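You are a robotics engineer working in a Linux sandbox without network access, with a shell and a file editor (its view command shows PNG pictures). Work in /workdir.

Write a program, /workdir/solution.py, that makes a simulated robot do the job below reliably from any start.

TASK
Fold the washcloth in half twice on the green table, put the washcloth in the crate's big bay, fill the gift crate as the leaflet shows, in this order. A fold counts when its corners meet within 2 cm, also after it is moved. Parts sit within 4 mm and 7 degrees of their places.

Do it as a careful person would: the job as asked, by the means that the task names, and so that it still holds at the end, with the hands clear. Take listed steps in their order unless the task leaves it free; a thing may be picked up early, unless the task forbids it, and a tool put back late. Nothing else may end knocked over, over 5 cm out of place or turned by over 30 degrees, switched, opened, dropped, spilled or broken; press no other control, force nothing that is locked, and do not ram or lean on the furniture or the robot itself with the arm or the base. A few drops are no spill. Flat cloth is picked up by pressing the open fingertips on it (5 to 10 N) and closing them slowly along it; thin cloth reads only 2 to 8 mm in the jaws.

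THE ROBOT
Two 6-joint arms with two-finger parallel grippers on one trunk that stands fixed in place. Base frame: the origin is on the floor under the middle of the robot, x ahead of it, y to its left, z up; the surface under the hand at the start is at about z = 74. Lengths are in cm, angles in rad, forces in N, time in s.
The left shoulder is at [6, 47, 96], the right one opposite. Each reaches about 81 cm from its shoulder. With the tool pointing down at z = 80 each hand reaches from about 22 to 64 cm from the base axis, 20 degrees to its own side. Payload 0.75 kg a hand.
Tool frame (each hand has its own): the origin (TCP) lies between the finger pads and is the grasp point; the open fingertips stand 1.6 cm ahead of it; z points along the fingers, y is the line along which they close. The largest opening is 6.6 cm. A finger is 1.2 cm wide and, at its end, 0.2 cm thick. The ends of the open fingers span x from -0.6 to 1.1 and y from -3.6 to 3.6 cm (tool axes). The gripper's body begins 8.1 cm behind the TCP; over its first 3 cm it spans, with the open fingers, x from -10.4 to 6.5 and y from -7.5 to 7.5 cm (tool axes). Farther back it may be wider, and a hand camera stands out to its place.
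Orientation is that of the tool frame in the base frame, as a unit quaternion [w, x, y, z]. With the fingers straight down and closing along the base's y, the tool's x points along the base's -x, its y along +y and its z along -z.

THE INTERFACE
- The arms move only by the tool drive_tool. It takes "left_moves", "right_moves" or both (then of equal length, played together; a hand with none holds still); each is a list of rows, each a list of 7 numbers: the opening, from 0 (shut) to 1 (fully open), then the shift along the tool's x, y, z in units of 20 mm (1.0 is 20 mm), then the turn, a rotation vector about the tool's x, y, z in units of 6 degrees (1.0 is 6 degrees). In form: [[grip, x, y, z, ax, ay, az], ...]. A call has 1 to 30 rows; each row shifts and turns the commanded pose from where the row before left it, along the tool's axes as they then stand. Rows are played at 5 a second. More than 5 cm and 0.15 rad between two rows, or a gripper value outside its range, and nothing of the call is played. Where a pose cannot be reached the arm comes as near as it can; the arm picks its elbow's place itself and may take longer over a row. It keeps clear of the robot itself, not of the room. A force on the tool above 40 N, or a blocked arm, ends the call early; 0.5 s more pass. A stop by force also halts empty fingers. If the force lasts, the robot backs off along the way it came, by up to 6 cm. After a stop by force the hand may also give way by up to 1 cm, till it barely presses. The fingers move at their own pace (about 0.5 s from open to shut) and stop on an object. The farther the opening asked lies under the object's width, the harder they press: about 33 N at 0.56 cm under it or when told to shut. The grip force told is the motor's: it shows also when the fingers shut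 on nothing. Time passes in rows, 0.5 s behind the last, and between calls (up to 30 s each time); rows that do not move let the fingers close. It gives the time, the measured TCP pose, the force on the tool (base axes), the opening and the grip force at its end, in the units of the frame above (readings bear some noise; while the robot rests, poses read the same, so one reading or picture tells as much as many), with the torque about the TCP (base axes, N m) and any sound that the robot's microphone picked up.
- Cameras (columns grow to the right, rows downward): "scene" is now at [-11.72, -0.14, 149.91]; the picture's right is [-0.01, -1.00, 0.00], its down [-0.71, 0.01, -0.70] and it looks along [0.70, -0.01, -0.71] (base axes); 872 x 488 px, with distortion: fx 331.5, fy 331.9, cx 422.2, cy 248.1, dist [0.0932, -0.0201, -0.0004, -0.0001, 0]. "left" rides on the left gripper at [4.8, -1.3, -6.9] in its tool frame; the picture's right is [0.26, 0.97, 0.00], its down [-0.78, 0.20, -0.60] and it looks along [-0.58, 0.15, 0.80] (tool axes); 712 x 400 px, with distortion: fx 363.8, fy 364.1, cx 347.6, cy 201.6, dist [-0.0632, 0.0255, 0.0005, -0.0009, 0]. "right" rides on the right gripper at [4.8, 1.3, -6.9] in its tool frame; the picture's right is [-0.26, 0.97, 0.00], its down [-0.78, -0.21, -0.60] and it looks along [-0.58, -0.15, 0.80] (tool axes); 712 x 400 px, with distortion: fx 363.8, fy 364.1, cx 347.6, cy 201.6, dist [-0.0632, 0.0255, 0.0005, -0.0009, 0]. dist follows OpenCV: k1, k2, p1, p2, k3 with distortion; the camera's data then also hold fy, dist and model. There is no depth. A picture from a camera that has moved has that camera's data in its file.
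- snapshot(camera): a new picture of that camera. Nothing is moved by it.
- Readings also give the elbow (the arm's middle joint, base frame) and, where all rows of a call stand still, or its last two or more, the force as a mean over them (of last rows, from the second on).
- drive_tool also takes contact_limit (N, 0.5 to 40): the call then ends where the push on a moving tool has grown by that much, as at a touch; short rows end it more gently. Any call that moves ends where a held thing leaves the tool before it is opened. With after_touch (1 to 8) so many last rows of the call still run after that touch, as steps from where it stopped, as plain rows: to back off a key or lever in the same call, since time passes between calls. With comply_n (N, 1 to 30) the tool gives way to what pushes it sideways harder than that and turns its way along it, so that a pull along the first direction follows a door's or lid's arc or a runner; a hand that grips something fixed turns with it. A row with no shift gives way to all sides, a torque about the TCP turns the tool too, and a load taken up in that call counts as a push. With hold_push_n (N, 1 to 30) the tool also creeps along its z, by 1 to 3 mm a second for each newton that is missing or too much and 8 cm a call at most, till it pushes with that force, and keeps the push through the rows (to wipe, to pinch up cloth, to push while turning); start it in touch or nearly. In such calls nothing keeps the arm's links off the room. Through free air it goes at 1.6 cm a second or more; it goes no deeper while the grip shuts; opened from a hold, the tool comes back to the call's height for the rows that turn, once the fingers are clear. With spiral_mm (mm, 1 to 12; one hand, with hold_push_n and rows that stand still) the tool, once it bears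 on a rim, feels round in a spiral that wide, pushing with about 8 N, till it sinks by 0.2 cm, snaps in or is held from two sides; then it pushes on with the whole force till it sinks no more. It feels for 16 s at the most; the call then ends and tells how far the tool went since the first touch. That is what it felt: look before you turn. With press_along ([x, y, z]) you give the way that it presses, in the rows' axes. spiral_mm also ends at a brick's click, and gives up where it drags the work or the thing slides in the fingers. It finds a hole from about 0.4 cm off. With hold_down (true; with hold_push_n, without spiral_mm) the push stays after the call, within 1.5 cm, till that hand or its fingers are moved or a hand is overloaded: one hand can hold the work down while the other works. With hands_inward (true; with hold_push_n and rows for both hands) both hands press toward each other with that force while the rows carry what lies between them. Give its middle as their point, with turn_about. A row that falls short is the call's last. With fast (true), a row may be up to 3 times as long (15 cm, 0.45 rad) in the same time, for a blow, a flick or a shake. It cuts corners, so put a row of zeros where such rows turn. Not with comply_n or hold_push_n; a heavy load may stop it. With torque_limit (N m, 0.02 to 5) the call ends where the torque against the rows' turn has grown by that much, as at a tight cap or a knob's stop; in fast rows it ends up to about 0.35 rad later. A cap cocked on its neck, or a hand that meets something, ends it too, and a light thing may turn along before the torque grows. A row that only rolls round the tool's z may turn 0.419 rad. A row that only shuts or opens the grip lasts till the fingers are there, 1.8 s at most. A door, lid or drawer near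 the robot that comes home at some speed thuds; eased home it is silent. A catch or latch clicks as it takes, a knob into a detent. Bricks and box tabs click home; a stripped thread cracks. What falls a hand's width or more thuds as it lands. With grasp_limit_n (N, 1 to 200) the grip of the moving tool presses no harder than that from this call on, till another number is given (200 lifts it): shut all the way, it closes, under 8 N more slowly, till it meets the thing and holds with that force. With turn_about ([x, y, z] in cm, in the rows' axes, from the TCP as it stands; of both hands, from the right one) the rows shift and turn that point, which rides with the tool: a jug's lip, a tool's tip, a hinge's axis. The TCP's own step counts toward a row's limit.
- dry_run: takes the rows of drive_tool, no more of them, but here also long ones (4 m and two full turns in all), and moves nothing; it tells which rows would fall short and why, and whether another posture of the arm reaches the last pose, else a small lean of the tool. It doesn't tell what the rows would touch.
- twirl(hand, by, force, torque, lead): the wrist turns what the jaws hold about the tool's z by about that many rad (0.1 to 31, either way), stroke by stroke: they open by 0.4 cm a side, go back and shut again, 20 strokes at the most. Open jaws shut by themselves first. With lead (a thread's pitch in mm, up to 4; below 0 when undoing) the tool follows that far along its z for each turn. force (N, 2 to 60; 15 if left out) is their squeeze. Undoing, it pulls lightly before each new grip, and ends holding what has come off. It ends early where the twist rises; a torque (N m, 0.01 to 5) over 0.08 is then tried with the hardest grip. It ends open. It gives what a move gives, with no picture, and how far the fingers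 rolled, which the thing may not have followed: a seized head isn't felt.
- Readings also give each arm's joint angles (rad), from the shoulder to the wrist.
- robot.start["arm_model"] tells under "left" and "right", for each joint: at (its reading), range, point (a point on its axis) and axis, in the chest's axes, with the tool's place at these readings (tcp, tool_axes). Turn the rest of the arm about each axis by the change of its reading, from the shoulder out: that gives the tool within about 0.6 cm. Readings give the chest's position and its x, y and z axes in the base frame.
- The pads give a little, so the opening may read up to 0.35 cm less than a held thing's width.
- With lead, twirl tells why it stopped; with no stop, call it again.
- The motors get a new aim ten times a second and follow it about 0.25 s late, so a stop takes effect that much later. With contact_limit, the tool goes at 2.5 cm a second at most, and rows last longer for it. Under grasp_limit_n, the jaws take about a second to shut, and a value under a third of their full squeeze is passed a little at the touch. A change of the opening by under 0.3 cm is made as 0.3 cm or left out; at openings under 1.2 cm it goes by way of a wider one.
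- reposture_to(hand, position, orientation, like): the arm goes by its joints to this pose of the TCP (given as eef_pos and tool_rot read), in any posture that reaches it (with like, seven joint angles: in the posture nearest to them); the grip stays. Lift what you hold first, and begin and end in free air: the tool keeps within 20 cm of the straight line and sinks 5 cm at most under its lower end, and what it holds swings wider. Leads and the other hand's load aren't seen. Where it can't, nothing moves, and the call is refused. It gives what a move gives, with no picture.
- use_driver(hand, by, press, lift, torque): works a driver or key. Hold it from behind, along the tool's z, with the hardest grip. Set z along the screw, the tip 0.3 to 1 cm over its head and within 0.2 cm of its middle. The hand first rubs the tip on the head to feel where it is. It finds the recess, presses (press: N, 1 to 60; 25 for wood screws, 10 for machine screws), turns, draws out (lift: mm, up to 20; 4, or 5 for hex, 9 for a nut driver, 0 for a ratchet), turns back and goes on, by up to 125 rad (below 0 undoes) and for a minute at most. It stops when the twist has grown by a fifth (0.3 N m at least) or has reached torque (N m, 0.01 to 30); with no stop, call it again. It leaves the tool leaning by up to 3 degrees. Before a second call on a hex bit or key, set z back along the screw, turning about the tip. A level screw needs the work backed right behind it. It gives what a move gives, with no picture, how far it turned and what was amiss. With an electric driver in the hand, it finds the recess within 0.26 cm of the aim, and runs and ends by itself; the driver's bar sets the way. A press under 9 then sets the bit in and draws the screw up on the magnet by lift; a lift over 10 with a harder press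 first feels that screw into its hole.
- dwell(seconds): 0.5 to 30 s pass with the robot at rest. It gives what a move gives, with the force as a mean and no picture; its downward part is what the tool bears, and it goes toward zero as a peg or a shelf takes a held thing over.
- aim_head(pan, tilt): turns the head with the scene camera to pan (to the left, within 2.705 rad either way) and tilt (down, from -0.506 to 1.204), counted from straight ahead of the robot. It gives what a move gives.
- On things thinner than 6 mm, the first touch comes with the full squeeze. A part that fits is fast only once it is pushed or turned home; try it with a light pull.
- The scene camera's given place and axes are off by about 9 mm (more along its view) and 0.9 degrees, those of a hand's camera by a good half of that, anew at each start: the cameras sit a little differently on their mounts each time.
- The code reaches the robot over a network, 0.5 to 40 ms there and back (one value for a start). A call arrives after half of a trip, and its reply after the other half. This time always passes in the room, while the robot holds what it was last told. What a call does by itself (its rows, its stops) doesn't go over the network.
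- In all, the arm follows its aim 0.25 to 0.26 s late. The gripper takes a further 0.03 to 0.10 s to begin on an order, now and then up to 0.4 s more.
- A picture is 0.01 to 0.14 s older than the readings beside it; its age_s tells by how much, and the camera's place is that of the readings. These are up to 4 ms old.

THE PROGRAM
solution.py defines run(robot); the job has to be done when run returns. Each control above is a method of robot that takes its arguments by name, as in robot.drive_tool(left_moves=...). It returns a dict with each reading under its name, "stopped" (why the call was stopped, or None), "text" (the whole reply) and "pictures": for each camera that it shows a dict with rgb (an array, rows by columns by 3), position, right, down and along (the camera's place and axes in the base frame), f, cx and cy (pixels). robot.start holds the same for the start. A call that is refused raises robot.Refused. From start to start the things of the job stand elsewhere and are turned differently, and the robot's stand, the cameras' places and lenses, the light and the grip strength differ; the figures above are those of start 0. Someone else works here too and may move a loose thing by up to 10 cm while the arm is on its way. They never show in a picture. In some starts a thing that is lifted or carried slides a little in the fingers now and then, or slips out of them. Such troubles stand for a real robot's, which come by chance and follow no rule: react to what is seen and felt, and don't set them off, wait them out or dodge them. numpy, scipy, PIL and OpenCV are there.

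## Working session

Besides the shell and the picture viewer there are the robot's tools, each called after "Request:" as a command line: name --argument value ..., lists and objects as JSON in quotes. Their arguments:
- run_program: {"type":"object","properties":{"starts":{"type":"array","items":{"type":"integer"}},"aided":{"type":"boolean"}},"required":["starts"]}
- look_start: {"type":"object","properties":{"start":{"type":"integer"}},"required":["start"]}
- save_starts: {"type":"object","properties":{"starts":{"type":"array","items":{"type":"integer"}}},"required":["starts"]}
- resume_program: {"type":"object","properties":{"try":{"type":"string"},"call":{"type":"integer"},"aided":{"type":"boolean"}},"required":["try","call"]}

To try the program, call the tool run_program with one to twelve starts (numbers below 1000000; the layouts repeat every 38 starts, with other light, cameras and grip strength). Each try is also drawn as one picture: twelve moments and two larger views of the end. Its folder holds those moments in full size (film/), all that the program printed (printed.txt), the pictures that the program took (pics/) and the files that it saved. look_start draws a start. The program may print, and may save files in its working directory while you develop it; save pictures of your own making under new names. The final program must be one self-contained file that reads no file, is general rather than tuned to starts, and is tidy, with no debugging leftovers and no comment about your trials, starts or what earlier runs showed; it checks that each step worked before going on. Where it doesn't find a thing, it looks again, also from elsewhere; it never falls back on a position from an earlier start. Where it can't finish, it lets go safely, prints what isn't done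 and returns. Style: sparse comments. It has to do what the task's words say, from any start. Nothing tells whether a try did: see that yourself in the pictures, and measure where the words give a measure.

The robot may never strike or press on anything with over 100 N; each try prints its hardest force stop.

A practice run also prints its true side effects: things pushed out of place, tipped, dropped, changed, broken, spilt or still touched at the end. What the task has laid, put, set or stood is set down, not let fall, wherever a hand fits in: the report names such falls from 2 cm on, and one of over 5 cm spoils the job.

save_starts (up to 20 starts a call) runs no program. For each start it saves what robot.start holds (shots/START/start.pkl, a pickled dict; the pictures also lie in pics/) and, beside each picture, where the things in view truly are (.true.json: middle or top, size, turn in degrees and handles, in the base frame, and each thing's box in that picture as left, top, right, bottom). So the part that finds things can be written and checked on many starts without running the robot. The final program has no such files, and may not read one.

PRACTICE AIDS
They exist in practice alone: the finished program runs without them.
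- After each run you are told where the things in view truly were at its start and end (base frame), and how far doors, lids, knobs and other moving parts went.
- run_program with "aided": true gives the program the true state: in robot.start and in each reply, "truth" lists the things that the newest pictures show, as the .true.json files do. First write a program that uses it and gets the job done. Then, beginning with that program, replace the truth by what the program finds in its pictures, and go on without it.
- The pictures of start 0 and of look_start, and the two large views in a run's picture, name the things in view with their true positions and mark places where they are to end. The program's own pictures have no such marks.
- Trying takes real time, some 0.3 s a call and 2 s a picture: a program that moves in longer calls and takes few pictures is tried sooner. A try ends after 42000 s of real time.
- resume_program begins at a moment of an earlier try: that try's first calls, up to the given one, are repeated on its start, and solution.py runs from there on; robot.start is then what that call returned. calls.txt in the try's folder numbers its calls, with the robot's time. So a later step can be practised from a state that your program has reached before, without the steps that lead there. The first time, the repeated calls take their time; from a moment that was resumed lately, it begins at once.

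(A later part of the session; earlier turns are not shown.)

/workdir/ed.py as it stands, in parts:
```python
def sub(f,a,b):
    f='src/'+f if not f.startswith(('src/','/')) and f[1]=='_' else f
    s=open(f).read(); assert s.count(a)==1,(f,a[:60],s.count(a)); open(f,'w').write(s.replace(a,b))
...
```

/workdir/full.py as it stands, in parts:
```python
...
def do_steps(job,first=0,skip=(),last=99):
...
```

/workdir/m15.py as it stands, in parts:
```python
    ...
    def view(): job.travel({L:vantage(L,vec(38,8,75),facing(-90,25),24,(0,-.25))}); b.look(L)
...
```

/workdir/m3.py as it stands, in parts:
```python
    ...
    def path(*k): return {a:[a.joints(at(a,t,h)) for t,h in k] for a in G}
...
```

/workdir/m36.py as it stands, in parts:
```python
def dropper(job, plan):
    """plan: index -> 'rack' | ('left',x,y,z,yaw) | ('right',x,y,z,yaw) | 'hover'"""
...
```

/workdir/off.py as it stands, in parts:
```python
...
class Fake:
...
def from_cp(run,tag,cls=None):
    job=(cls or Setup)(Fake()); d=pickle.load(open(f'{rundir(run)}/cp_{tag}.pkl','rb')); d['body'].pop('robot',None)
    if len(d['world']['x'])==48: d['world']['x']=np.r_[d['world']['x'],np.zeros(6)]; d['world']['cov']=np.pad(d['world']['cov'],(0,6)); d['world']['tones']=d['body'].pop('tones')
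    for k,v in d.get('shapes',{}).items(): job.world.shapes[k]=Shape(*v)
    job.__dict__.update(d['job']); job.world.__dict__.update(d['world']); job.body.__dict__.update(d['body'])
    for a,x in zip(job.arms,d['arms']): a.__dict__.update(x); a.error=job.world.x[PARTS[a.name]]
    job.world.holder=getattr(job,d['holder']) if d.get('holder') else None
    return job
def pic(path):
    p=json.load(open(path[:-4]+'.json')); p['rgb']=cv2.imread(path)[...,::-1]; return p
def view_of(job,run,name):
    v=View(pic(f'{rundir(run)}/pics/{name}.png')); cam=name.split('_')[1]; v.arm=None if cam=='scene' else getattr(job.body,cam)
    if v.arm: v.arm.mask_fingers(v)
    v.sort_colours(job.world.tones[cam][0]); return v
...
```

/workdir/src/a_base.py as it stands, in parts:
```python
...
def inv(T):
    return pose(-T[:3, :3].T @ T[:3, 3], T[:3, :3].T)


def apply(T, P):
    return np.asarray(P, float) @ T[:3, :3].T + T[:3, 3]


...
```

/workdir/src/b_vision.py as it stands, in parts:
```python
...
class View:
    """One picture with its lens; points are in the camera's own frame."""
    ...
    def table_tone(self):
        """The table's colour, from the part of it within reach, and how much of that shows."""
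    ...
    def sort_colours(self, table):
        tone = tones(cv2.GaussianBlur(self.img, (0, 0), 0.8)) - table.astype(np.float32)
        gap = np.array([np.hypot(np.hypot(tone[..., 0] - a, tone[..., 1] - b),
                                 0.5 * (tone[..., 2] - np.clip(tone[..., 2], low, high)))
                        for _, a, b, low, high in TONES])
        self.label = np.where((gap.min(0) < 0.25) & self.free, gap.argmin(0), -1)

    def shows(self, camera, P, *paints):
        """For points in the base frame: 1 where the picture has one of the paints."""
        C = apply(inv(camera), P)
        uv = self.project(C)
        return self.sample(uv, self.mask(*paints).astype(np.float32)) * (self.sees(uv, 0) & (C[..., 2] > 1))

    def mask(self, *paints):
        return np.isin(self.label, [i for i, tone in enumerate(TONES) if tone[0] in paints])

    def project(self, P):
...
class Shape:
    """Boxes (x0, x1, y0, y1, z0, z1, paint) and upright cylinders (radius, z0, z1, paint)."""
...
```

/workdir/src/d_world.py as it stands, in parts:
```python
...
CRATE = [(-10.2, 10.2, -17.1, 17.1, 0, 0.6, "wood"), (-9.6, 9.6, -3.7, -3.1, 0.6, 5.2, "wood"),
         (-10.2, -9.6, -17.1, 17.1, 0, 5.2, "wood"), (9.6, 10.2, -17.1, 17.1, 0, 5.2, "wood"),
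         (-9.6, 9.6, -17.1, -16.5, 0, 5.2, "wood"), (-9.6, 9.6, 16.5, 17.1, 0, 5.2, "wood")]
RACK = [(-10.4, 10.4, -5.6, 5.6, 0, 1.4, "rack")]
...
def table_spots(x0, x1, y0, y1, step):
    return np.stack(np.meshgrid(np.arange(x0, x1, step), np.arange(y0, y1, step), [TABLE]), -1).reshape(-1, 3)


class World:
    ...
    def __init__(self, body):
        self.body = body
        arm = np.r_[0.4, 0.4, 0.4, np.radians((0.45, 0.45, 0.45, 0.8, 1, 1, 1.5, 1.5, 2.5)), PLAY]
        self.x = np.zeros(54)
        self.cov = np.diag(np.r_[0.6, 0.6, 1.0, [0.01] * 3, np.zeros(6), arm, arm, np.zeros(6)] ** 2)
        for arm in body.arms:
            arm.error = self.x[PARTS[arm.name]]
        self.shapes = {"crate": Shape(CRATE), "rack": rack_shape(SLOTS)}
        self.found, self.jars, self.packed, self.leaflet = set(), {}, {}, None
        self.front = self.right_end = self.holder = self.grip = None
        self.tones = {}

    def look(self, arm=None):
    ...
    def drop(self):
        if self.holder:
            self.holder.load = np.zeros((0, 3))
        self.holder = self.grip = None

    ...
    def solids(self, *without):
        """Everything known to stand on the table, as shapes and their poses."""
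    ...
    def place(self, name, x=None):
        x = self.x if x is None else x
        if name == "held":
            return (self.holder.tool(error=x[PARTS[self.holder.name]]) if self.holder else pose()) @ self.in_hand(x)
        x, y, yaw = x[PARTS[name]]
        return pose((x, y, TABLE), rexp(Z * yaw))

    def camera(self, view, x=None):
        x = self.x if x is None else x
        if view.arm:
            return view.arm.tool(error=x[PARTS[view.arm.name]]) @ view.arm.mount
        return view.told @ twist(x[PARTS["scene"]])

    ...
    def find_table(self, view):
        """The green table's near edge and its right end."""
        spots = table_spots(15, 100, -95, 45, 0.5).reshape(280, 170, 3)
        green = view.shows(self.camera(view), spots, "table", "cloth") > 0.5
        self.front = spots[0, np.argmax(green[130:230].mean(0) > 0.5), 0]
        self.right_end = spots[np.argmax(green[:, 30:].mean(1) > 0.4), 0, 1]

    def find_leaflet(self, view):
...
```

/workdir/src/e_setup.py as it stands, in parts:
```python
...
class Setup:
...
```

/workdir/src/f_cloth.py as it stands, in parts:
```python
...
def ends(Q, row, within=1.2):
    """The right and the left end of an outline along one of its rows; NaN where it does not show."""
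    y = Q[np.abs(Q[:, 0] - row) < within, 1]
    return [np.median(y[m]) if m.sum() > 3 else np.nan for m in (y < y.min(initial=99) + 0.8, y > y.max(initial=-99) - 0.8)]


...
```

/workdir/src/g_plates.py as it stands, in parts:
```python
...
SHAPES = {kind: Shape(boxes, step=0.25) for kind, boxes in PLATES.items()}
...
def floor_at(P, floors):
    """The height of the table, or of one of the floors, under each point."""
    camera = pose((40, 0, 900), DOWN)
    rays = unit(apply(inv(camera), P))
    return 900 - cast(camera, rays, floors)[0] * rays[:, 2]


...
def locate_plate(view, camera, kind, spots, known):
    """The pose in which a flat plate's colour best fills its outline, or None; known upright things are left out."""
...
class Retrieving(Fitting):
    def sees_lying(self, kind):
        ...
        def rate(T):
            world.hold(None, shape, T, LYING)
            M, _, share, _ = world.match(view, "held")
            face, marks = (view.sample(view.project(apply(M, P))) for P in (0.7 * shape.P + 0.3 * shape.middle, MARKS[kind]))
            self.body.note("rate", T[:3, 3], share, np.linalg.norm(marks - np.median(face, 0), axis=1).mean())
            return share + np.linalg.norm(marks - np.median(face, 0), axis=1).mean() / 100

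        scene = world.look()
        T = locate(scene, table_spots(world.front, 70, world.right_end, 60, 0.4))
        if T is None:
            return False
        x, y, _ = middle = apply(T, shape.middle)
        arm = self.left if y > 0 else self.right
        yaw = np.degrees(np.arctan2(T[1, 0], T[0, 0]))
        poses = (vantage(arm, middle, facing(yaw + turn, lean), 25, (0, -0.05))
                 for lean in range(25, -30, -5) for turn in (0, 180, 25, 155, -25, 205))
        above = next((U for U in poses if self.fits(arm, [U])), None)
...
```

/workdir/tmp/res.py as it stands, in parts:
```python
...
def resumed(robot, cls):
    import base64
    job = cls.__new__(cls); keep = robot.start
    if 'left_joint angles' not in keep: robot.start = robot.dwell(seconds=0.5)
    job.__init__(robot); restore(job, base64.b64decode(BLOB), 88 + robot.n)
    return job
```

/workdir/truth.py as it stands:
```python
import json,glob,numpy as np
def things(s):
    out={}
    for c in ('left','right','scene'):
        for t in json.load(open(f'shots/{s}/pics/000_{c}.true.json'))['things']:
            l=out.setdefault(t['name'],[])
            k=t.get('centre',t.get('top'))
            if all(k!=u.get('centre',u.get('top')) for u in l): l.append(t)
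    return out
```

```bash
cd /workdir && cat src/h_jars.py src/i_job.py; cat t53.py; cat m36.py m37.py; cat full.py kit.py m25.py build.sh res.sh off.py
```

```text
from src.g_plates import *


# The jars and bottles

CELLS = {paint: vec(x, y, 0.6) for paint, (x, y) in zip(JARS, product((6.5, 0, -6.5), (-6.84, -13.36)))}
STANDING = (0.6, 0.6, 0.03, 1e-3, 1e-3, 1e-3)
GRASPED = (0.25, 0.1, 0.3, 0.006, 0.012, 1e-3)
SLIPPED = (0.6, 0.1, 0.8, 0.006, 0.1, 1e-3)
AJAR = 6.0


def jar_grasps(paint):
    """Poses of the hand in a jar's frame, from upright to leaning; the last hold by the fingertips, to reach far."""
    top = JARS[paint].tubes[0][2]
    return [pose(Z * (top - drop), facing(0, lean)) @ pose((-0.2, 0, -depth)) for leans, drop, depth in
            ((range(0, 43, 6), 1.3 if top > 7 else 1.0, 0.5), (range(45, 64, 3), 1.0, 0.8)) for lean in leans]


def jar_way(T):
    return T, T @ pose(-2 * Z), T @ pose(-7 * Z), shifted(T, 2 * Z), shifted(T, 5.5 * Z)


class Packing(Retrieving):
    def roomiest(self, frames, grasp, width, without, spare):
        """Of a jar's frames, each with a cost, the one that leaves the hand most room; and that room."""
        arm, best = self.right, (-9.0, -9.0, None)
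        for cost, frame in sorted(frames, key=lambda entry: entry[0]):
            poses = jar_way(frame @ grasp)
            if 1.5 - cost > best[0] and all(arm.reaches(T, spare) for T in poses):
                room = min(1.5, *(self.room(arm, arm.joints(T), width, without, False) for T in poses))
                if room - cost > best[0]:
                    best = room - cost, room, frame
        return best[1:]

    def at_spot(self, spot, grasp, without, spare):
        frames = [(0.004 * abs(turn), pose(spot, rz(bearing(self.right, spot) + turn))) for turn in range(-90, 91, 15)]
        return self.roomiest(frames, grasp, OPEN, without, spare)

    def at_cell(self, paint, grasp):
        """The fingers have room toward a cell's corners."""
        frames = [(0.002 * abs(turn), self.world.place("crate") @ pose(CELLS[paint], rz(turn)))
                  for turn in (45, -45, 135, -135)]
        return self.roomiest(frames, grasp, AJAR, (paint,), 0.1)

    def takes(self, paint, spot, without=()):
        for grasp in jar_grasps(paint):
            room, frame = self.at_spot(spot, grasp, (paint, *without), 0.03 if grasp[2, 2] < -0.72 else -0.05)
            if room > 0.6:
                yield grasp, frame

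    def into_cell(self, paint, spot):
        for grasp, frame in self.takes(paint, spot):
            room, goal = self.at_cell(paint, grasp)
            if room > 0.05:
                return paint, grasp, frame, goal
        return None

    def aside(self, paint, keep_clear=np.zeros((0, 3))):
        """A move to the nearest free spot from which the jar can go into its cell."""
        world, here = self.world, self.world.jars[paint]
        grasp, frame = next(self.takes(paint, here), (None, None))
        if grasp is None:
            return None
        spots = table_spots(world.front + 6, 68, world.right_end + 6, 5, 3)
        spots = spots[np.linalg.norm((spots - shoulder("right"))[:, :2], axis=1) < 62]
        for spot in spots[np.argsort(np.linalg.norm(spots - here, axis=1))]:
            if JARS[paint].distance(keep_clear - spot).min(initial=9) > 3 and world.clearance(
                    spot + Z * [[2], [6]], 2.6, (paint,), False) > 2.5:
                room, goal = self.at_spot(spot, grasp, (paint,), 0.1)
                if room > 1 and self.into_cell(paint, spot):
                    return paint, grasp, frame, goal
        return None

    def clearing(self, paint, others, keep_clear=np.zeros((0, 3))):
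        """A move of one of the jars that keep the hand from this one."""
        arm, jars = self.right, self.world.jars
        others = [other for other in others if other != paint]
        grasp, frame = next(self.takes(paint, jars[paint], others), (None, None))
        if grasp is None or not others:
            return None
        hand = np.vstack([arm.hull(arm.joints(T), OPEN)[0] for T in jar_way(frame @ grasp)])
        other = min(others, key=lambda other: JARS[other].distance(hand - jars[other]).min())
        keep_clear = np.vstack([keep_clear, hand])
        return self.aside(other, keep_clear) or self.clearing(other, others, keep_clear)

    def next_move(self, paint):
        move = self.into_cell(paint, self.world.jars[paint]) or self.aside(paint) or self.clearing(paint, self.world.jars)
        if move is None:
            raise Trouble(f"the {paint} jar is out of reach")
        return move

    def holds_jar(self, paint):
        return abs(self.right.width - 2 * JARS[paint].tubes[0][0] + 0.15) < 0.45

    def let_jar_go(self, opening):
        arm = self.right
        away = arm.line(arm.target() @ pose(-3.5 * Z), arm.target() @ pose(-7 * Z), step=1.8)
        self.body.play({arm: [arm.aim] * 3 + away}, {arm: [opening] * 6 + [OPEN]})

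    def stands_at(self, frame, within):
        """Tells whether the hand's camera shows the jar where the hand is going for it."""
        world = self.world
        return world.observe(world.look(self.right), "held") and np.linalg.norm((world.place("held") - frame)[:2, 3]) < within

    def grab_jar(self, paint, grasp, opening):
        """Closes the hand on the jar that stands before it. Tells whether it holds."""
        body, world, arm = self.body, self.world, self.right
        frame, arm.opening = world.place("held"), opening
        near = frame @ grasp @ pose(-3.3 * Z)
        body.go(arm, near, step=1.5)
        body.settle({arm: near}, 0.2, 2)
        if self.stands_at(frame, 0.6):
            T = world.place("held") @ grasp
            stopped = body.go(arm, T, step=0.8)
            body.note("at jar", stopped, untwist(inv(T) @ arm.tool()), arm.force)
            if not stopped and np.linalg.norm((T - arm.tool())[:3, 3]) < 0.9:
                body.settle({arm: T}, 0.3, 1)
                body.grip(arm, 0, 2)
            body.note("jar grip", untwist(inv(T) @ arm.tool()), arm.width)
        if not self.holds_jar(paint):
            self.let_jar_go(opening)
            return False
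        world.hold(arm, JARS[paint], clamped(inv(arm.tool()) @ world.place("held")), GRASPED)
        return True

    def stand_jar(self, paint, goal, opening):
        """Lowers the held jar to its goal and lets go. Tells whether it got there."""
        body, world, arm = self.body, self.world, self.right
        T = goal @ inv(world.in_hand())
        body.play({arm: arm.line(shifted(T, 0.5 * Z), step=0.5)}, contact_limit=18)
        body.note("low", untwist(inv(T) @ arm.tool()), arm.force)
        if arm.tool()[2, 3] > T[2, 3] + 2:
            return False
        body.settle({arm: shifted(T, 0.5 * Z)}, 0.12, 3)
        body.play({arm: arm.line(shifted(T, -0.15 * Z), step=0.25)}, contact_limit=18)
        body.note("down", untwist(inv(T) @ arm.tool()), arm.force, self.truth())
        world.hold(None, JARS[paint], goal, STANDING)
        self.let_jar_go(opening)
        return True

    def carry_jar(self, paint, goal, height):
        """Takes the held jar to a height over its goal and sees how it sits in the fingers."""
        world, arm = self.world, self.right
        if self.holds_jar(paint):
            self.travel({arm: shifted(goal @ inv(world.in_hand()), height * Z)})
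        if not self.holds_jar(paint):
            raise Slip(f"the {paint} jar has slipped")
        view = world.look(arm)
        world.observe(view, "held")
        return view

    def seat_jar(self, paint, seat):
        """Takes the held jar to its cell and stands it there. Tells whether it went in."""
        body, world, arm = self.body, self.world, self.right
        for _ in range(4):
            goal = world.place("crate") @ seat
            if not world.observe(self.carry_jar(paint, goal, 6.5), "crate", 0.45):
                world.track(world.look(), "crate")
            if np.linalg.norm((world.place("crate") @ seat - goal)[:3, 3]) > 1.5:
                continue
            above = world.place("crate") @ shifted(seat, 5.3 * Z) @ inv(world.in_hand())
            body.go(arm, above, step=0.6)
            body.settle({arm: above}, 0.15, 2)
            body.note("hover", self.truth())
            if self.holds_jar(paint) and self.stand_jar(paint, world.place("crate") @ seat, AJAR):
                return True
            if self.holds_jar(paint):
                body.go(arm, shifted(arm.target(), (above[2, 3] + 1 - arm.target()[2, 3]) * Z), step=0.8)
        return False

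    def put_back(self, paint, frame):
        """Stands the jar where it came from; a bottle that has slipped may hang by its cap."""
        body, world, arm = self.body, self.world, self.right
        if arm.width > 1:
            if not self.holds_jar(paint):
                world.hold(arm, JARS[paint], inv(arm.tool()) @ shifted(world.place("held"), -3.5 * Z), SLIPPED)
                world.observe(world.look(arm), "held")
                body.note("caught", self.truth())
            if np.linalg.norm((world.place("held") - frame)[:2, 3]) > 2:
                body.go(arm, shifted(arm.target(), 4 * Z), step=1.0)
                self.travel({arm: shifted(frame @ inv(world.in_hand()), 3 * Z)})
            if self.stand_jar(paint, frame, OPEN):
                return
            if arm.width > 1:
                raise Trouble(f"the {paint} jar cannot be set down")
        world.drop()
        body.grip(arm, OPEN)
        body.go(arm, shifted(arm.target(), 4 * Z), step=1.0)

    def centre_jar(self, paint, grasp, seat):
        """Looks at the jar in its cell and sets it again while it is off the middle."""
        world, arm = self.world, self.right
        for again in (True, True, False):
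            view = world.look(arm)
            world.observe(view, "crate", 0.45)
            if not world.observe(view, "held") and not world.observe(world.look(), "held"):
                return
            place = (inv(world.place("crate")) @ world.place("held"))[:3, 3]
            miss = np.linalg.norm((place - CELLS[paint])[:2])
            self.body.note("placed", place - CELLS[paint], self.truth())
            if miss < (0.27 if again else 0.4):
                world.packed[paint] = place
                return
            if again and self.grab_jar(paint, grasp, AJAR):
                self.stand_jar(paint, world.place("crate") @ seat, AJAR)

    def move_jar(self, paint, grasp, frame, goal):
        body, world, arm = self.body, self.world, self.right
        seat, arm.opening = inv(world.place("crate")) @ goal, OPEN
        self.travel({arm: frame @ grasp @ pose(-7 * Z)})
        del world.jars[paint]
        world.hold(None, JARS[paint], frame, STANDING)
        taken = self.stands_at(frame, 1.5) and self.grab_jar(paint, grasp, OPEN)
        spot = vec(*world.place("held")[:2, 3], TABLE)
        try:
            if taken:
                body.go(arm, shifted(arm.target(), 1.5 * Z), shifted(arm.target(), 5 * Z), step=1.0)
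                body.note("lifted", arm.width, self.truth())
                if seat[2, 3] < 0.3:
                    self.carry_jar(paint, goal, 3)
                    if self.stand_jar(paint, goal, OPEN):
                        world.jars[paint] = goal[:3, 3]
                        return
                elif self.seat_jar(paint, seat):
                    return self.centre_jar(paint, grasp, seat)
        except Slip:
            pass
        if taken:
            self.put_back(paint, pose(spot, frame[:3, :3]))
        world.jars[paint] = spot

    def in_cell(self, paint):
        """Looks for a jar in its cell, and centres it if it is there."""
        world, arm = self.world, self.right
        view, grasp = world.look(), jar_grasps(paint)[2]
        goal = self.at_cell(paint, grasp)[1]
        if goal is not None and view.shows(world.camera(view), apply(goal, [Z * JARS[paint].tubes[0][2]]), paint)[0] > 0.5:
            self.travel({arm: goal @ grasp @ pose(-7 * Z)})
            world.hold(None, JARS[paint], goal, STANDING)
            self.centre_jar(paint, grasp, inv(world.place("crate")) @ goal)
            world.drop()
        return paint in world.packed

    def pack_jar(self, paint):
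        world = self.world
        for _ in range(10):
            if paint in self.survey():
                if self.in_cell(paint):
                    world.jars.pop(paint, None)
                    return
                if not any(world.find_jar(view, paint) for view in self.other_views()):
                    raise Trouble(f"the {paint} jar was not found standing")
            self.move_jar(*self.next_move(paint))
            world.drop()
            if paint in world.packed:
                return
        raise Trouble(f"the {paint} jar could not be put in its cell")
from src.h_jars import *


# The job

class Job(Packing):
    def steps(self):
        plates = [(name, self.pack_plate, index) for index, name in enumerate(
            ("the long divider", "the first short divider", "the second short divider", "the gift card"))]
        jars = [(f"the {paint} jar", self.pack_jar, paint) for paint in JARS]
        return [("finding things", self.prepare), ("the washcloth", self.pack_cloth), *plates[:3], *jars, plates[3],
                ("clearing the hands", self.park)]

    def set_down(self, arm):
        """Lowers what a hand holds onto the nearest free spot of the table."""
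        world, T = self.world, arm.target()
        if world.holder is arm and arm.width > 0.04:
            low = shifted(T, Z * (TABLE - apply(T, arm.load)[:, 2].min()))
            shifts = (table_spots(world.front + 6, 64, -45, 45, 3) - low[:3, 3]) * (1, 1, 0)
            poses = (shifted(low, d) for d in shifts[np.argsort(np.linalg.norm(shifts, axis=1))])
            goal = next((U for U in poses if self.fits(arm, [U, shifted(U, 4 * Z)], OPEN, least=1.5)), None)
            if goal is not None:
                self.travel({arm: shifted(goal, 4 * Z)})
            self.body.play({arm: arm.line(low if goal is None else goal, step=0.5)}, contact_limit=15)

    def open_hand(self, arm):
        if self.world.holder is arm:
            self.world.drop()
        if arm.opening == 0:
            self.body.grip(arm, min(OPEN, arm.width + 1.2))
            self.body.go(arm, arm.target() @ pose(-7 * Z), step=1.8)

    def let_go(self):
        for arm, action in product(self.arms, (self.set_down, self.open_hand, self.park)):
            try:
                action(arm)
            except (Trouble, self.body.robot.Refused):
                continue


def run(robot):
    job = Job(robot)
    steps = job.steps()
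    for done, (_, step, *arguments) in enumerate(steps):
        try:
            step(*arguments)
        except (Trouble, robot.Refused) as trouble:
            job.let_go()
            print(f"Stopped: {trouble}. Not done: {', '.join(name for name, *_ in steps[done:])}.")
            return
from off import *
for run,tag,name,kind in (('078','drop2','284_scene','short'),('077','drop0','124_scene','long'),('077','drop1','210_scene','short')):
    job=from_cp(run,tag,Job); w=job.world; w.drop(); v=view_of(job,run,name)
    floors = [(Shape(boxes), w.place(n)) for n, boxes in (("rack", RACK), ("crate", CRATE))]
    spots=table_spots(w.front,70,w.right_end,60,.4); spots[:,2]=floor_at(spots,floors)+.3
    T=locate_plate(v,w.camera(v),kind,spots,w.solids()); print(T is not None and apply(T,SHAPES[kind].middle), locate_plate(v,w.camera(v),'card',spots,w.solids()) is None)
    rim = np.array([(x, y, 0) for x, y in product((-1, -0.7, -0.35, 0, 0.35, 0.7, 1), repeat=2) if 1 in (abs(x), abs(y))]); half=apply(FLAT[kind], SHAPES[kind].P).max(0)
    if T is not None: print([round(v.shows(w.camera(v),apply(T@inv(FLAT[kind]),rim*(half+d)),'purple','pink').mean(),2) for d in (-1.2,-.8,-.5,-.3,0,.3,.6)])
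for y in (45,25,5,-5,-25,-45):
    out=[]; arm=job.left if y>0 else job.right
    for x in (26,36,46,56):
        middle=vec(x,y,74.3)
        for yaw in (0,45,90,135):
            poses = ((lean,vantage(arm, middle, facing(yaw + turn, lean), 25, (0, -0.05))) for lean in range(25, -30, -5) for turn in (0, 180, 25, 155, -25, 205))
            out.append(next((l for l,U in poses if job.fits(arm, [U])), None))
        out.append('|')
    print(y,*out)
def dropper(job, plan):
    """plan: index -> 'rack' | ('left',x,y,z,yaw) | ('right',x,y,z,yaw) | 'hover'"""
    state={}
    def drop(arm):
        job.body.grip(arm,0.9,3); job.body.grip(arm,0,3); job.world.look()
        note('DROPPED',[(t['centre'],t['yaw'],t.get('tilt')) for n in KIND.values() for t in job.body.robot.truth.get(n,[])]); checkpoint(job,'drop%d'%state['i']); raise Slip('test')
    pp,dp,ins,ent=job.pack_plate,job.draw_plate,job.insert,job.enter
    def pack_plate(i): state['i']=i; state['how']=plan.get(i); pp(i)
    def there(arm,how):
        job.travel({arm:pose(how[1:4],rz(how[4]))@inv(job.world.in_hand())}); state['how']=None; drop(arm)
    def draw_plate(i):
        g=dp(i); how=state['how']
        if how=='rack': state['how']=None; drop(job.left)
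        if how and how[0]=='left': there(job.left,how)
        return g
    def insert(k,s):
        how=state['how']
        if how and how[0]=='right': job.park(job.left); there(job.right,how)
        return ins(k,s)
    def enter(k,w):
        if state['how']=='hover': state['how']=None; drop(job.right)
        return ent(k,w)
    job.pack_plate,job.draw_plate,job.insert,job.enter=pack_plate,draw_plate,insert,enter
@guarded
def run(robot):
    job=resumed(robot,Job); Setup.fresh=False
    dropper(job,{0:('left',36,12,80,-90),1:'rack',2:('right',36,-3,81,-120),3:('left',34,2,80,-90)})
    do_steps(job,first=2,skip=range(5,11))
Setup.fresh=False
def tc(job,tag):
    t=job.body.robot.truth.get('washcloth',[{}])[0]; C=np.array(t.get('own_corners',np.zeros((4,3))))
    D=C[:,None]-C; note('CORNERS',tag,C.ravel(),'xy',np.linalg.norm(D[...,:2],axis=2)[np.triu_indices(4,1)],'3d',np.linalg.norm(D,axis=2).max())
def traced(job):
    for name in ('fold_first','fold_second','stow'):
        def wrap(f,name=name):
            def g(*a,**k):
                tc(job,'before '+name); checkpoint(job,'pre_'+name); f(*a,**k)
            return g
        setattr(job,name,wrap(getattr(job,name)))
def do_steps(job,first=0,skip=(),last=99):
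    traced(job)
    for k,(name,step,*a) in enumerate(job.steps()):
        if k<first or k in skip or k>last: continue
        try: step(*a)
        except (Trouble,job.body.robot.Refused) as e:
            note('TROUBLE',name,e); print('TROUBLE',name,e); checkpoint(job,f'trouble{k}'); job.let_go()
            if k in (0,2,3,4): return
        if k==1: tc(job,'end')
        note('DONE',name,job.body.robot.last['time']); checkpoint(job,f's{k}')
KIND={'long':'long divider','short':'short divider','card':'gift card'}
def truth_of(job):
    """held thing relative to the crate: truth minus estimate"""
    tr=job.body.robot.truth; w=job.world
    if not tr or w.grip is None: return ''
    if job.fresh: w.look()
    S=w.shapes['held']; P=inv(w.place('crate'))@w.place('held'); e=apply(P,S.middle)
    b=tr["crate's big bay"][0]; R=rz(b['yaw']+90); c=np.array(b['top'])-R@(0,6.7,.6)
    t=min((t for n in (*KIND.values(),*NAMES) for t in tr.get(n,[])),key=lambda t:np.linalg.norm(t['centre']-c-e))
    return 'true',(t['centre']-c)@R,'est',e,'yaw',t['yaw'],round(float(np.degrees(np.arctan2(P[1,0],P[0,0]))),1),'tilt',t.get('tilt'),round(float(np.degrees(np.arccos(min(1,P[2,2])))),1),'crate',c[:2]
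NAMES=('bath oil bottle','bath foam bottle','bath salt jar','body scrub jar','body butter jar','clay mask jar')
Setup.truth=truth_of; Setup.fresh=True
@guarded
def run(robot):
    do_steps(Job(robot))
#!/bin/bash
# build.sh [extra files...]: concatenates src/*.py (and dev mains) into solution.py; without extras the dev hooks are stripped
python3 - "$@" <<'PY'
import sys,glob,re
parts=[]
for f in sorted(glob.glob('src/[a-z]_*.py'))+sys.argv[1:]:
    t=''.join(l for l in open(f) if not l.startswith('from src.'))
    parts.append(t.strip('\n'))
s='\n\n\n'.join(parts)+'\n'
if len(sys.argv)==1:
    s=s.replace('''    def note(self, *words):
        pass

''','')
    s=''.join(l for l in s.splitlines(True) if not re.match(r'\s*(self\.)?body\.note\(',l))
    assert 'note(' not in s and 'truth' not in s
open('solution.py','w').write(s)
PY
python3 -m py_compile solution.py && wc -l solution.py
#!/bin/bash
# res.sh RUN tag : embeds a checkpoint in tmp/res.py
python3 - $1 $2 <<'PY'
import sys,glob,base64,re
d=sorted(glob.glob('runs/'+sys.argv[1]+'*'))[0]
n=re.findall(r'CHECKPOINT '+sys.argv[2]+r' call (\d+)',open(d+'/log.txt').read())[-1]
b=base64.b64encode(open(f'{d}/cp_{sys.argv[2]}.pkl','rb').read()).decode()
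open('tmp/res.py','w').write(f'''BLOB = "{b}"
def resumed(robot, cls):
    import base64
    job = cls.__new__(cls); keep = robot.start
    if 'left_joint angles' not in keep: robot.start = robot.dwell(seconds=0.5)
    job.__init__(robot); restore(job, base64.b64decode(BLOB), {n} + robot.n)
    return job
''')
print('resume',d,'call',n)
PY
"""offline helpers: a job from a checkpoint or from the truth, pictures from run folders"""
import glob,json,pickle,importlib,sys
import numpy as np,cv2
from truth import things
M=importlib.import_module('src.'+sorted(glob.glob('src/[a-z]_*.py'))[-1][4:-3]); globals().update({k:v for k,v in vars(M).items() if k[0]!='_'})
np.set_printoptions(precision=2,suppress=True,linewidth=200)
class Fake:
    Refused=Exception
    def __init__(s,n=0): s.start=pickle.load(open(f'shots/{n}/start.pkl','rb'))
def rundir(run): return sorted(glob.glob(f'runs/{run}*'))[0]
def from_cp(run,tag,cls=None):
    job=(cls or Setup)(Fake()); d=pickle.load(open(f'{rundir(run)}/cp_{tag}.pkl','rb')); d['body'].pop('robot',None)
    if len(d['world']['x'])==48: d['world']['x']=np.r_[d['world']['x'],np.zeros(6)]; d['world']['cov']=np.pad(d['world']['cov'],(0,6)); d['world']['tones']=d['body'].pop('tones')
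    for k,v in d.get('shapes',{}).items(): job.world.shapes[k]=Shape(*v)
    job.__dict__.update(d['job']); job.world.__dict__.update(d['world']); job.body.__dict__.update(d['body'])
    for a,x in zip(job.arms,d['arms']): a.__dict__.update(x); a.error=job.world.x[PARTS[a.name]]
    job.world.holder=getattr(job,d['holder']) if d.get('holder') else None
    return job
def pic(path):
    p=json.load(open(path[:-4]+'.json')); p['rgb']=cv2.imread(path)[...,::-1]; return p
def view_of(job,run,name):
    v=View(pic(f'{rundir(run)}/pics/{name}.png')); cam=name.split('_')[1]; v.arm=None if cam=='scene' else getattr(job.body,cam)
    if v.arm: v.arm.mask_fingers(v)
    v.sort_colours(job.world.tones[cam][0]); return v
NAMES={'orange':'bath oil bottle','blue':'bath foam bottle','pink':'bath salt jar','green':'body scrub jar','white':'body butter jar','black':'clay mask jar'}
def mid(t): return np.array(t.get('centre',t.get('top')))
def from_truth(s,cls=None):
    job=(cls or Setup)(Fake(s)); t=things(s); w=job.world
    yaw=lambda n: np.radians([v for k,v in t[n][0].items() if 'yaw' in k or 'turn' in k][0])
    w.x[PARTS['crate']]=*(mid(t["crate's big bay"][0])[:2]-(0,6.7)),0
    if 'divider rack' not in t: t['divider rack']=[dict(t['long divider'][0])]; r=t['divider rack'][0]; r['centre']=mid(r)-rz(r['yaw'])@vec(0,4.5,0)
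    w.x[PARTS['rack']]=*mid(t['divider rack'][0])[:2],yaw('divider rack'); w.found={'crate','rack'}
    w.jars={k:vec(*mid(t[n][0])[:2],74) for k,n in NAMES.items() if n in t}
    if 'gift leaflet' in t:
        R=rexp(Z*(yaw('gift leaflet')+np.pi/2)); w.leaflet=pose(vec(*mid(t['gift leaflet'][0])[:2],74)-R@vec(9.7,0,0),R@ry(20))
    for a in job.arms: a.aim=a.q=a.joints(pose((36,45*a.side,101),DOWN))
    return job,t
```

```bash
cd /workdir
cp -r src tmp/src_ctx13
cat > t54.py <<'EOF'
from off import *
for run,tag,name,kind in (('078','drop2','284_scene','short'),('077','drop0','124_scene','long'),('077','drop1','210_scene','short')):
    job=from_cp(run,tag,Job); w=job.world; w.drop(); v=view_of(job,run,name)
    floors = [(Shape(boxes), w.place(n)) for n, boxes in (("rack", RACK), ("crate", CRATE))]
    spots=table_spots(w.front,70,w.right_end,60,.4); spots[:,2]=floor_at(spots,floors)+.3
    T=locate_plate(v,w.camera(v),'card',spots,w.solids()); print(T is not None and apply(T,SHAPES['card'].middle), w.front,w.right_end)
    img=v.rgb[...,::-1].copy()
    m=v.mask('white'); img[m]=(0.5*img[m]+(127,0,127)).astype(np.uint8)
    if T is not None:
        for p in v.project(apply(inv(w.camera(v))@T,SHAPES['card'].P)): cv2.circle(img,tuple(int(x) for x in p),1,(0,0,255),-1)
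    cv2.imwrite(f'tmp/fp_{name}.png',img)
cv2.imwrite('tmp/m.png',np.vstack([cv2.imread('tmp/fp_284_scene.png'),cv2.imread('tmp/fp_124_scene.png')]))
EOF
python3 t54.py; ls runs/076*; ls runs/076_start179/pics | tail; tail -3 runs/076_start179/printed.txt
```

```text
[24.1  54.1  74.28] 22.5 -67.5
[23.7  54.5  74.28] 22.5 -67.5
[24.1  54.5  74.28] 22.5 -67.5
runs/076_start152:
calls.txt
film
film.png
pics
printed.txt
solution.py

runs/076_start170:
calls.txt
film
film.png
pics
printed.txt
solution.py

runs/076_start179:
calls.txt
film
film.png
pics
printed.txt
solution.py
355_right.json
355_right.png
358_right.json
358_right.png
367_right.json
367_right.png
369_left.json
369_left.png
381_scene.json
381_scene.png
Stopped: the card plate has fallen. Not done: the gift card, clearing the hands.
```

View /workdir/tmp/m.png

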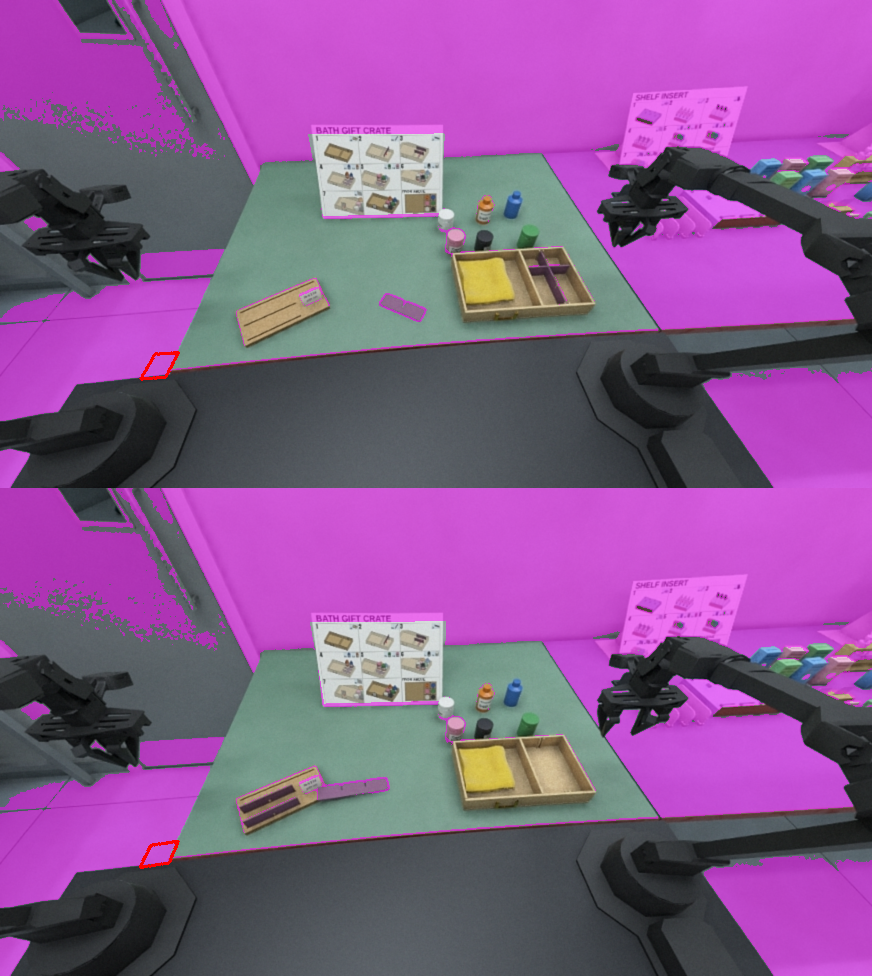

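```bash
cd /workdir && cat ed.py && python3 - <<'EOF'
from ed import *
sub('src/d_world.py','''        """The green table's near edge and its right end."""
        spots = table_spots(15, 100, -95, 45, 0.5).reshape(280, 170, 3)
        green = view.shows(self.camera(view), spots, "table", "cloth") > 0.5
        self.front = spots[0, np.argmax(green[130:230].mean(0) > 0.5), 0]
        self.right_end = spots[np.argmax(green[:, 30:].mean(1) > 0.4), 0, 1]
''','''        """The green table's near edge and its ends."""
        spots = table_spots(15, 100, -95, 75, 0.5).reshape(340, 170, 3)
        green = view.shows(self.camera(view), spots, "table", "cloth") > 0.5
        self.front = spots[0, np.argmax(green[130:230].mean(0) > 0.5), 0]
        self.right_end = spots[np.argmax(green[:, 30:].mean(1) > 0.4), 0, 1]
        self.left_end = spots[-1 - np.argmax(green[::-1, 30:].mean(1) > 0.4), 0, 1]
''')
sub('src/d_world.py','self.front = self.right_end = self.holder','self.front = self.right_end = self.left_end = self.holder')
sub('src/g_plates.py','table_spots(world.front, 70, world.right_end, 60, 0.4)','table_spots(world.front + 1, 70, world.right_end + 2, world.left_end - 2, 0.4)')
EOF
cat > t55.py <<'EOF'
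from off import *
import os
for d in sorted(glob.glob('runs/07[1-8]*')):
    ps=sorted(glob.glob(d+'/pics/*_scene.png'))
    if not ps: continue
    ps=[p for p in ps if not p.endswith('000_scene.png')]
    job=Setup(Fake()); w=job.world
    v=View(pic(ps[0])); v.arm=None; v.sort_colours(v.table_tone()[0]); w.find_table(v); print(d,os.path.basename(ps[0]),w.front,w.right_end,w.left_end)
EOF
python3 t55.py; cat spy.py
```

```text
def sub(f,a,b):
    f='src/'+f if not f.startswith(('src/','/')) and f[1]=='_' else f
    s=open(f).read(); assert s.count(a)==1,(f,a[:60],s.count(a)); open(f,'w').write(s.replace(a,b))
def between(f,a,z,b):
    f='src/'+f if f[1]=='_' else f
    s=open(f).read(); i=s.index(a); j=s.index(z,i) if z else len(s); open(f,'w').write(s[:i]+b+s[j:])
runs/071_start43 008_scene.png 23.0 -68.0 49.5
runs/071_start49 008_scene.png 26.0 -64.5 57.5
runs/071_start51 008_scene.png 24.5 -64.5 56.5
runs/072_start43 077_scene.png 23.0 -68.0 49.5
runs/073_start42 008_scene.png 22.0 -70.5 48.5
runs/073_start81 008_scene.png 23.0 -67.5 53.5
runs/073_start87 008_scene.png 24.5 -66.0 54.0
runs/073_start97 008_scene.png 25.0 -63.0 59.0
runs/074_start43 078_scene.png 23.0 -68.0 49.5
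runs/075_start119 008_scene.png 21.5 -64.5 54.0
runs/075_start125 008_scene.png 23.5 -63.0 58.5
runs/075_start135 008_scene.png 22.5 -61.5 55.5
runs/075_start80 008_scene.png 23.0 -69.0 48.0
runs/076_start152 008_scene.png 24.5 -66.0 54.0
runs/076_start170 008_scene.png 23.0 -66.0 52.0
runs/076_start179 008_scene.png 23.5 -63.5 57.5
runs/077_start119 108_scene.png 21.5 -64.5 54.0
runs/078_start119 109_scene.png 21.5 -64.5 54.0
import pickle, time, traceback, os
np.set_printoptions(precision=2, suppress=True, linewidth=220)
LOG = open('log.txt', 'w'); TIMES = open('times.txt', 'w')
def fmt(w):
    if isinstance(w, (float, np.floating)): return f'{w:.2f}'
    if isinstance(w, np.ndarray): return np.array2string(w, precision=2).replace('\n', '')
    if isinstance(w, (list, tuple)): return '(' + ' '.join(map(fmt, w)) + ')'
    return str(w)
class Spy:
    def __init__(s, robot): s.r, s.start, s.Refused, s.n, s.last, s.truth = robot, robot.start, robot.Refused, 0, robot.start, {}; s.keep(robot.start)
    def keep(s, r):
        t = r.get('truth')
        if t:
            new = {}
            for x in (t['things'] if isinstance(t, dict) else t): new.setdefault(x['name'], []).append(x)
            s.truth.update(new)
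    def __getattr__(s, name):
        def f(**k):
            s.n += 1; t0 = time.time()
            try: r = getattr(s.r, name)(**k)
            except s.Refused as e:
                note('REFUSED', name, e); raise
            s.keep(r); TIMES.write(f"{s.n} {name} {r.get('time', 0):.1f} {time.time() - t0:.1f} {time.time() % 1e4:.0f}\n"); TIMES.flush()
            if 'time' in r: s.last = r
            if r.get('stopped'): note('STOPPED', name, r['stopped'])
            return r
        return f
SPY = [None]
def note(*w):
    LOG.write(f'{SPY[0].n:03d} ' + ' '.join(map(fmt, w)) + '\n'); LOG.flush()
Body.note = lambda self, *w: note(*w)
def checkpoint(job, tag):
    r = job.body.robot; job.body.robot = None
    pickle.dump(job.__dict__, open(f'cp_{tag}.pkl', 'wb')) if False else pickle.dump(dump(job), open(f'cp_{tag}.pkl', 'wb'))
    job.body.robot = r; note('CHECKPOINT', tag, 'call', r.n)
def dump(job):
    import copy
    plain = lambda o: {k: v for k, v in o.__dict__.items() if is_plain(v)}
    return dict(job=plain(job), world=plain(job.world), body=plain(job.body), arms=[plain(a) for a in job.arms], holder=job.world.holder and job.world.holder.name, shapes={k:(v.boxes,v.tubes,v.step) for k,v in job.world.shapes.items()})
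def is_plain(v):
    if isinstance(v, dict): return all(is_plain(k) and is_plain(x) for k, x in v.items())
    if isinstance(v, (list, tuple, set)): return all(map(is_plain, v))
    return v is None or isinstance(v, (np.ndarray, np.generic, str, int, float, bool))
def restore(job, path, call):
    d = pickle.loads(path); d['body'].pop('robot', None)
    if len(d['world']['x'])==48: d['world']['x']=np.r_[d['world']['x'],np.zeros(6)]; d['world']['cov']=np.pad(d['world']['cov'],(0,6)); d['world']['tones']=d['body'].pop('tones')
    for k,v in d.get('shapes',{}).items(): job.world.shapes[k]=Shape(*v)
    job.__dict__.update(d['job']); job.world.__dict__.update(d['world']); job.body.__dict__.update(d['body'])
    for a, x in zip(job.arms, d['arms']):
        a.__dict__.update(x); a.error = job.world.x[PARTS[a.name]]
    job.world.holder=getattr(job,d['holder']) if d.get('holder') else None
    job.body.robot.n = call
def guarded(f):
    def run(robot):
        SPY[0] = Spy(robot)
        try: f(SPY[0])
        except Exception:
            LOG.write(traceback.format_exc()); LOG.flush(); print(traceback.format_exc()[-300:])
    return run
```

```bash
cd /workdir && cat > m37.py <<'EOF'
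@guarded
def run(robot):
    job=resumed(robot,Job); Setup.fresh=False
    job.world.find_table(job.world.look())
    dropper(job,{0:'hover',1:('right',36,-3,81,-120),2:'hover',3:('left',34,2,80,-90)})
    do_steps(job,first=2,skip=range(5,11))
EOF
./res.sh 075_start119 s1; ./build.sh spy.py tmp/res.py kit.py full.py m36.py m37.py
```

```text
resume runs/075_start119 call 88
2385 solution.py
```

Request:
resume_program --try "075_start119" --call 88 --aided true

```text
start 119: the program ran to its end; ended at 381 s after 171 calls; force stops 0; side effects: none; picture: runs/079_start119/film.png
truly, at the start (base frame, cm): washcloth middle [46.5, 0.1, 74.4], its own corners [[31.6, 14.8, 74.3], [31.6, -14.6, 74.3], [60.8, -14.4, 74.4], [61.4, 14.6, 74.3]], 99% lying open; green table top [65.5, -8.0, 74.0], turned -90.0 degrees; crate's big bay top [38.3, -28.3, 74.6], turned -90.0 degrees; long divider middle [40.1, 31.7, 76.5], turned -64.0 degrees; short divider middle [34.6, 32.6, 76.5], turned -64.0 degrees; short divider middle [30.6, 30.7, 76.5], turned -64.0 degrees; gift card middle [37.2, 22.3, 77.2], turned -64.0 degrees; bath oil bottle middle [67.8, -32.3, 78.9], turned -82.0 degrees; bath foam bottle middle [69.7, -42.9, 78.9], turned 36.0 degrees; bath salt jar middle [53.9, -19.5, 77.7], turned -65.0 degrees; body scrub jar middle [54.1, -43.2, 77.7], turned 61.0 degrees; body butter jar middle [64.9, -18.2, 77.2], turned -180.0 degrees; clay mask jar middle [53.9, -28.8, 77.2], turned -22.0 degrees; gift crate middle [38.0, -35.0, 76.6], turned -90.0 degrees; divider rack middle [36.0, 29.8, 74.7], turned -64.0 degrees
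truly, at the end (base frame, cm): washcloth middle [40.2, -25.9, 75.9], its own corners [[46.5, -19.2, 74.9], [46.9, -19.4, 77.2], [47.1, -18.5, 77.0], [47.4, -18.6, 75.5]], 26% lying open; green table top [65.5, -8.0, 74.0], turned -90.0 degrees; crate's big bay top [38.4, -27.9, 74.6], turned -91.0 degrees; long divider middle [38.4, -44.7, 76.7], turned 180.0 degrees; short divider middle [41.6, -44.8, 76.7], turned -91.0 degrees; short divider middle [35.2, -44.7, 76.7], turned 90.0 degrees; gift card middle [28.1, -28.6, 78.0], turned 89.0 degrees; bath oil bottle middle [67.8, -32.3, 78.9], turned -82.0 degrees; bath foam bottle middle [69.7, -42.9, 78.9], turned 36.0 degrees; bath salt jar middle [53.9, -19.5, 77.7], turned -65.0 degrees; body scrub jar middle [54.1, -43.2, 77.7], turned 61.0 degrees; body butter jar middle [64.9, -18.2, 77.2], turned -180.0 degrees; clay mask jar middle [53.9, -28.8, 77.2], turned -22.0 degrees; gift crate middle [38.1, -34.6, 76.6], turned -91.0 degrees; divider rack middle [35.9, 29.7, 74.7], turned -64.0 degrees
```

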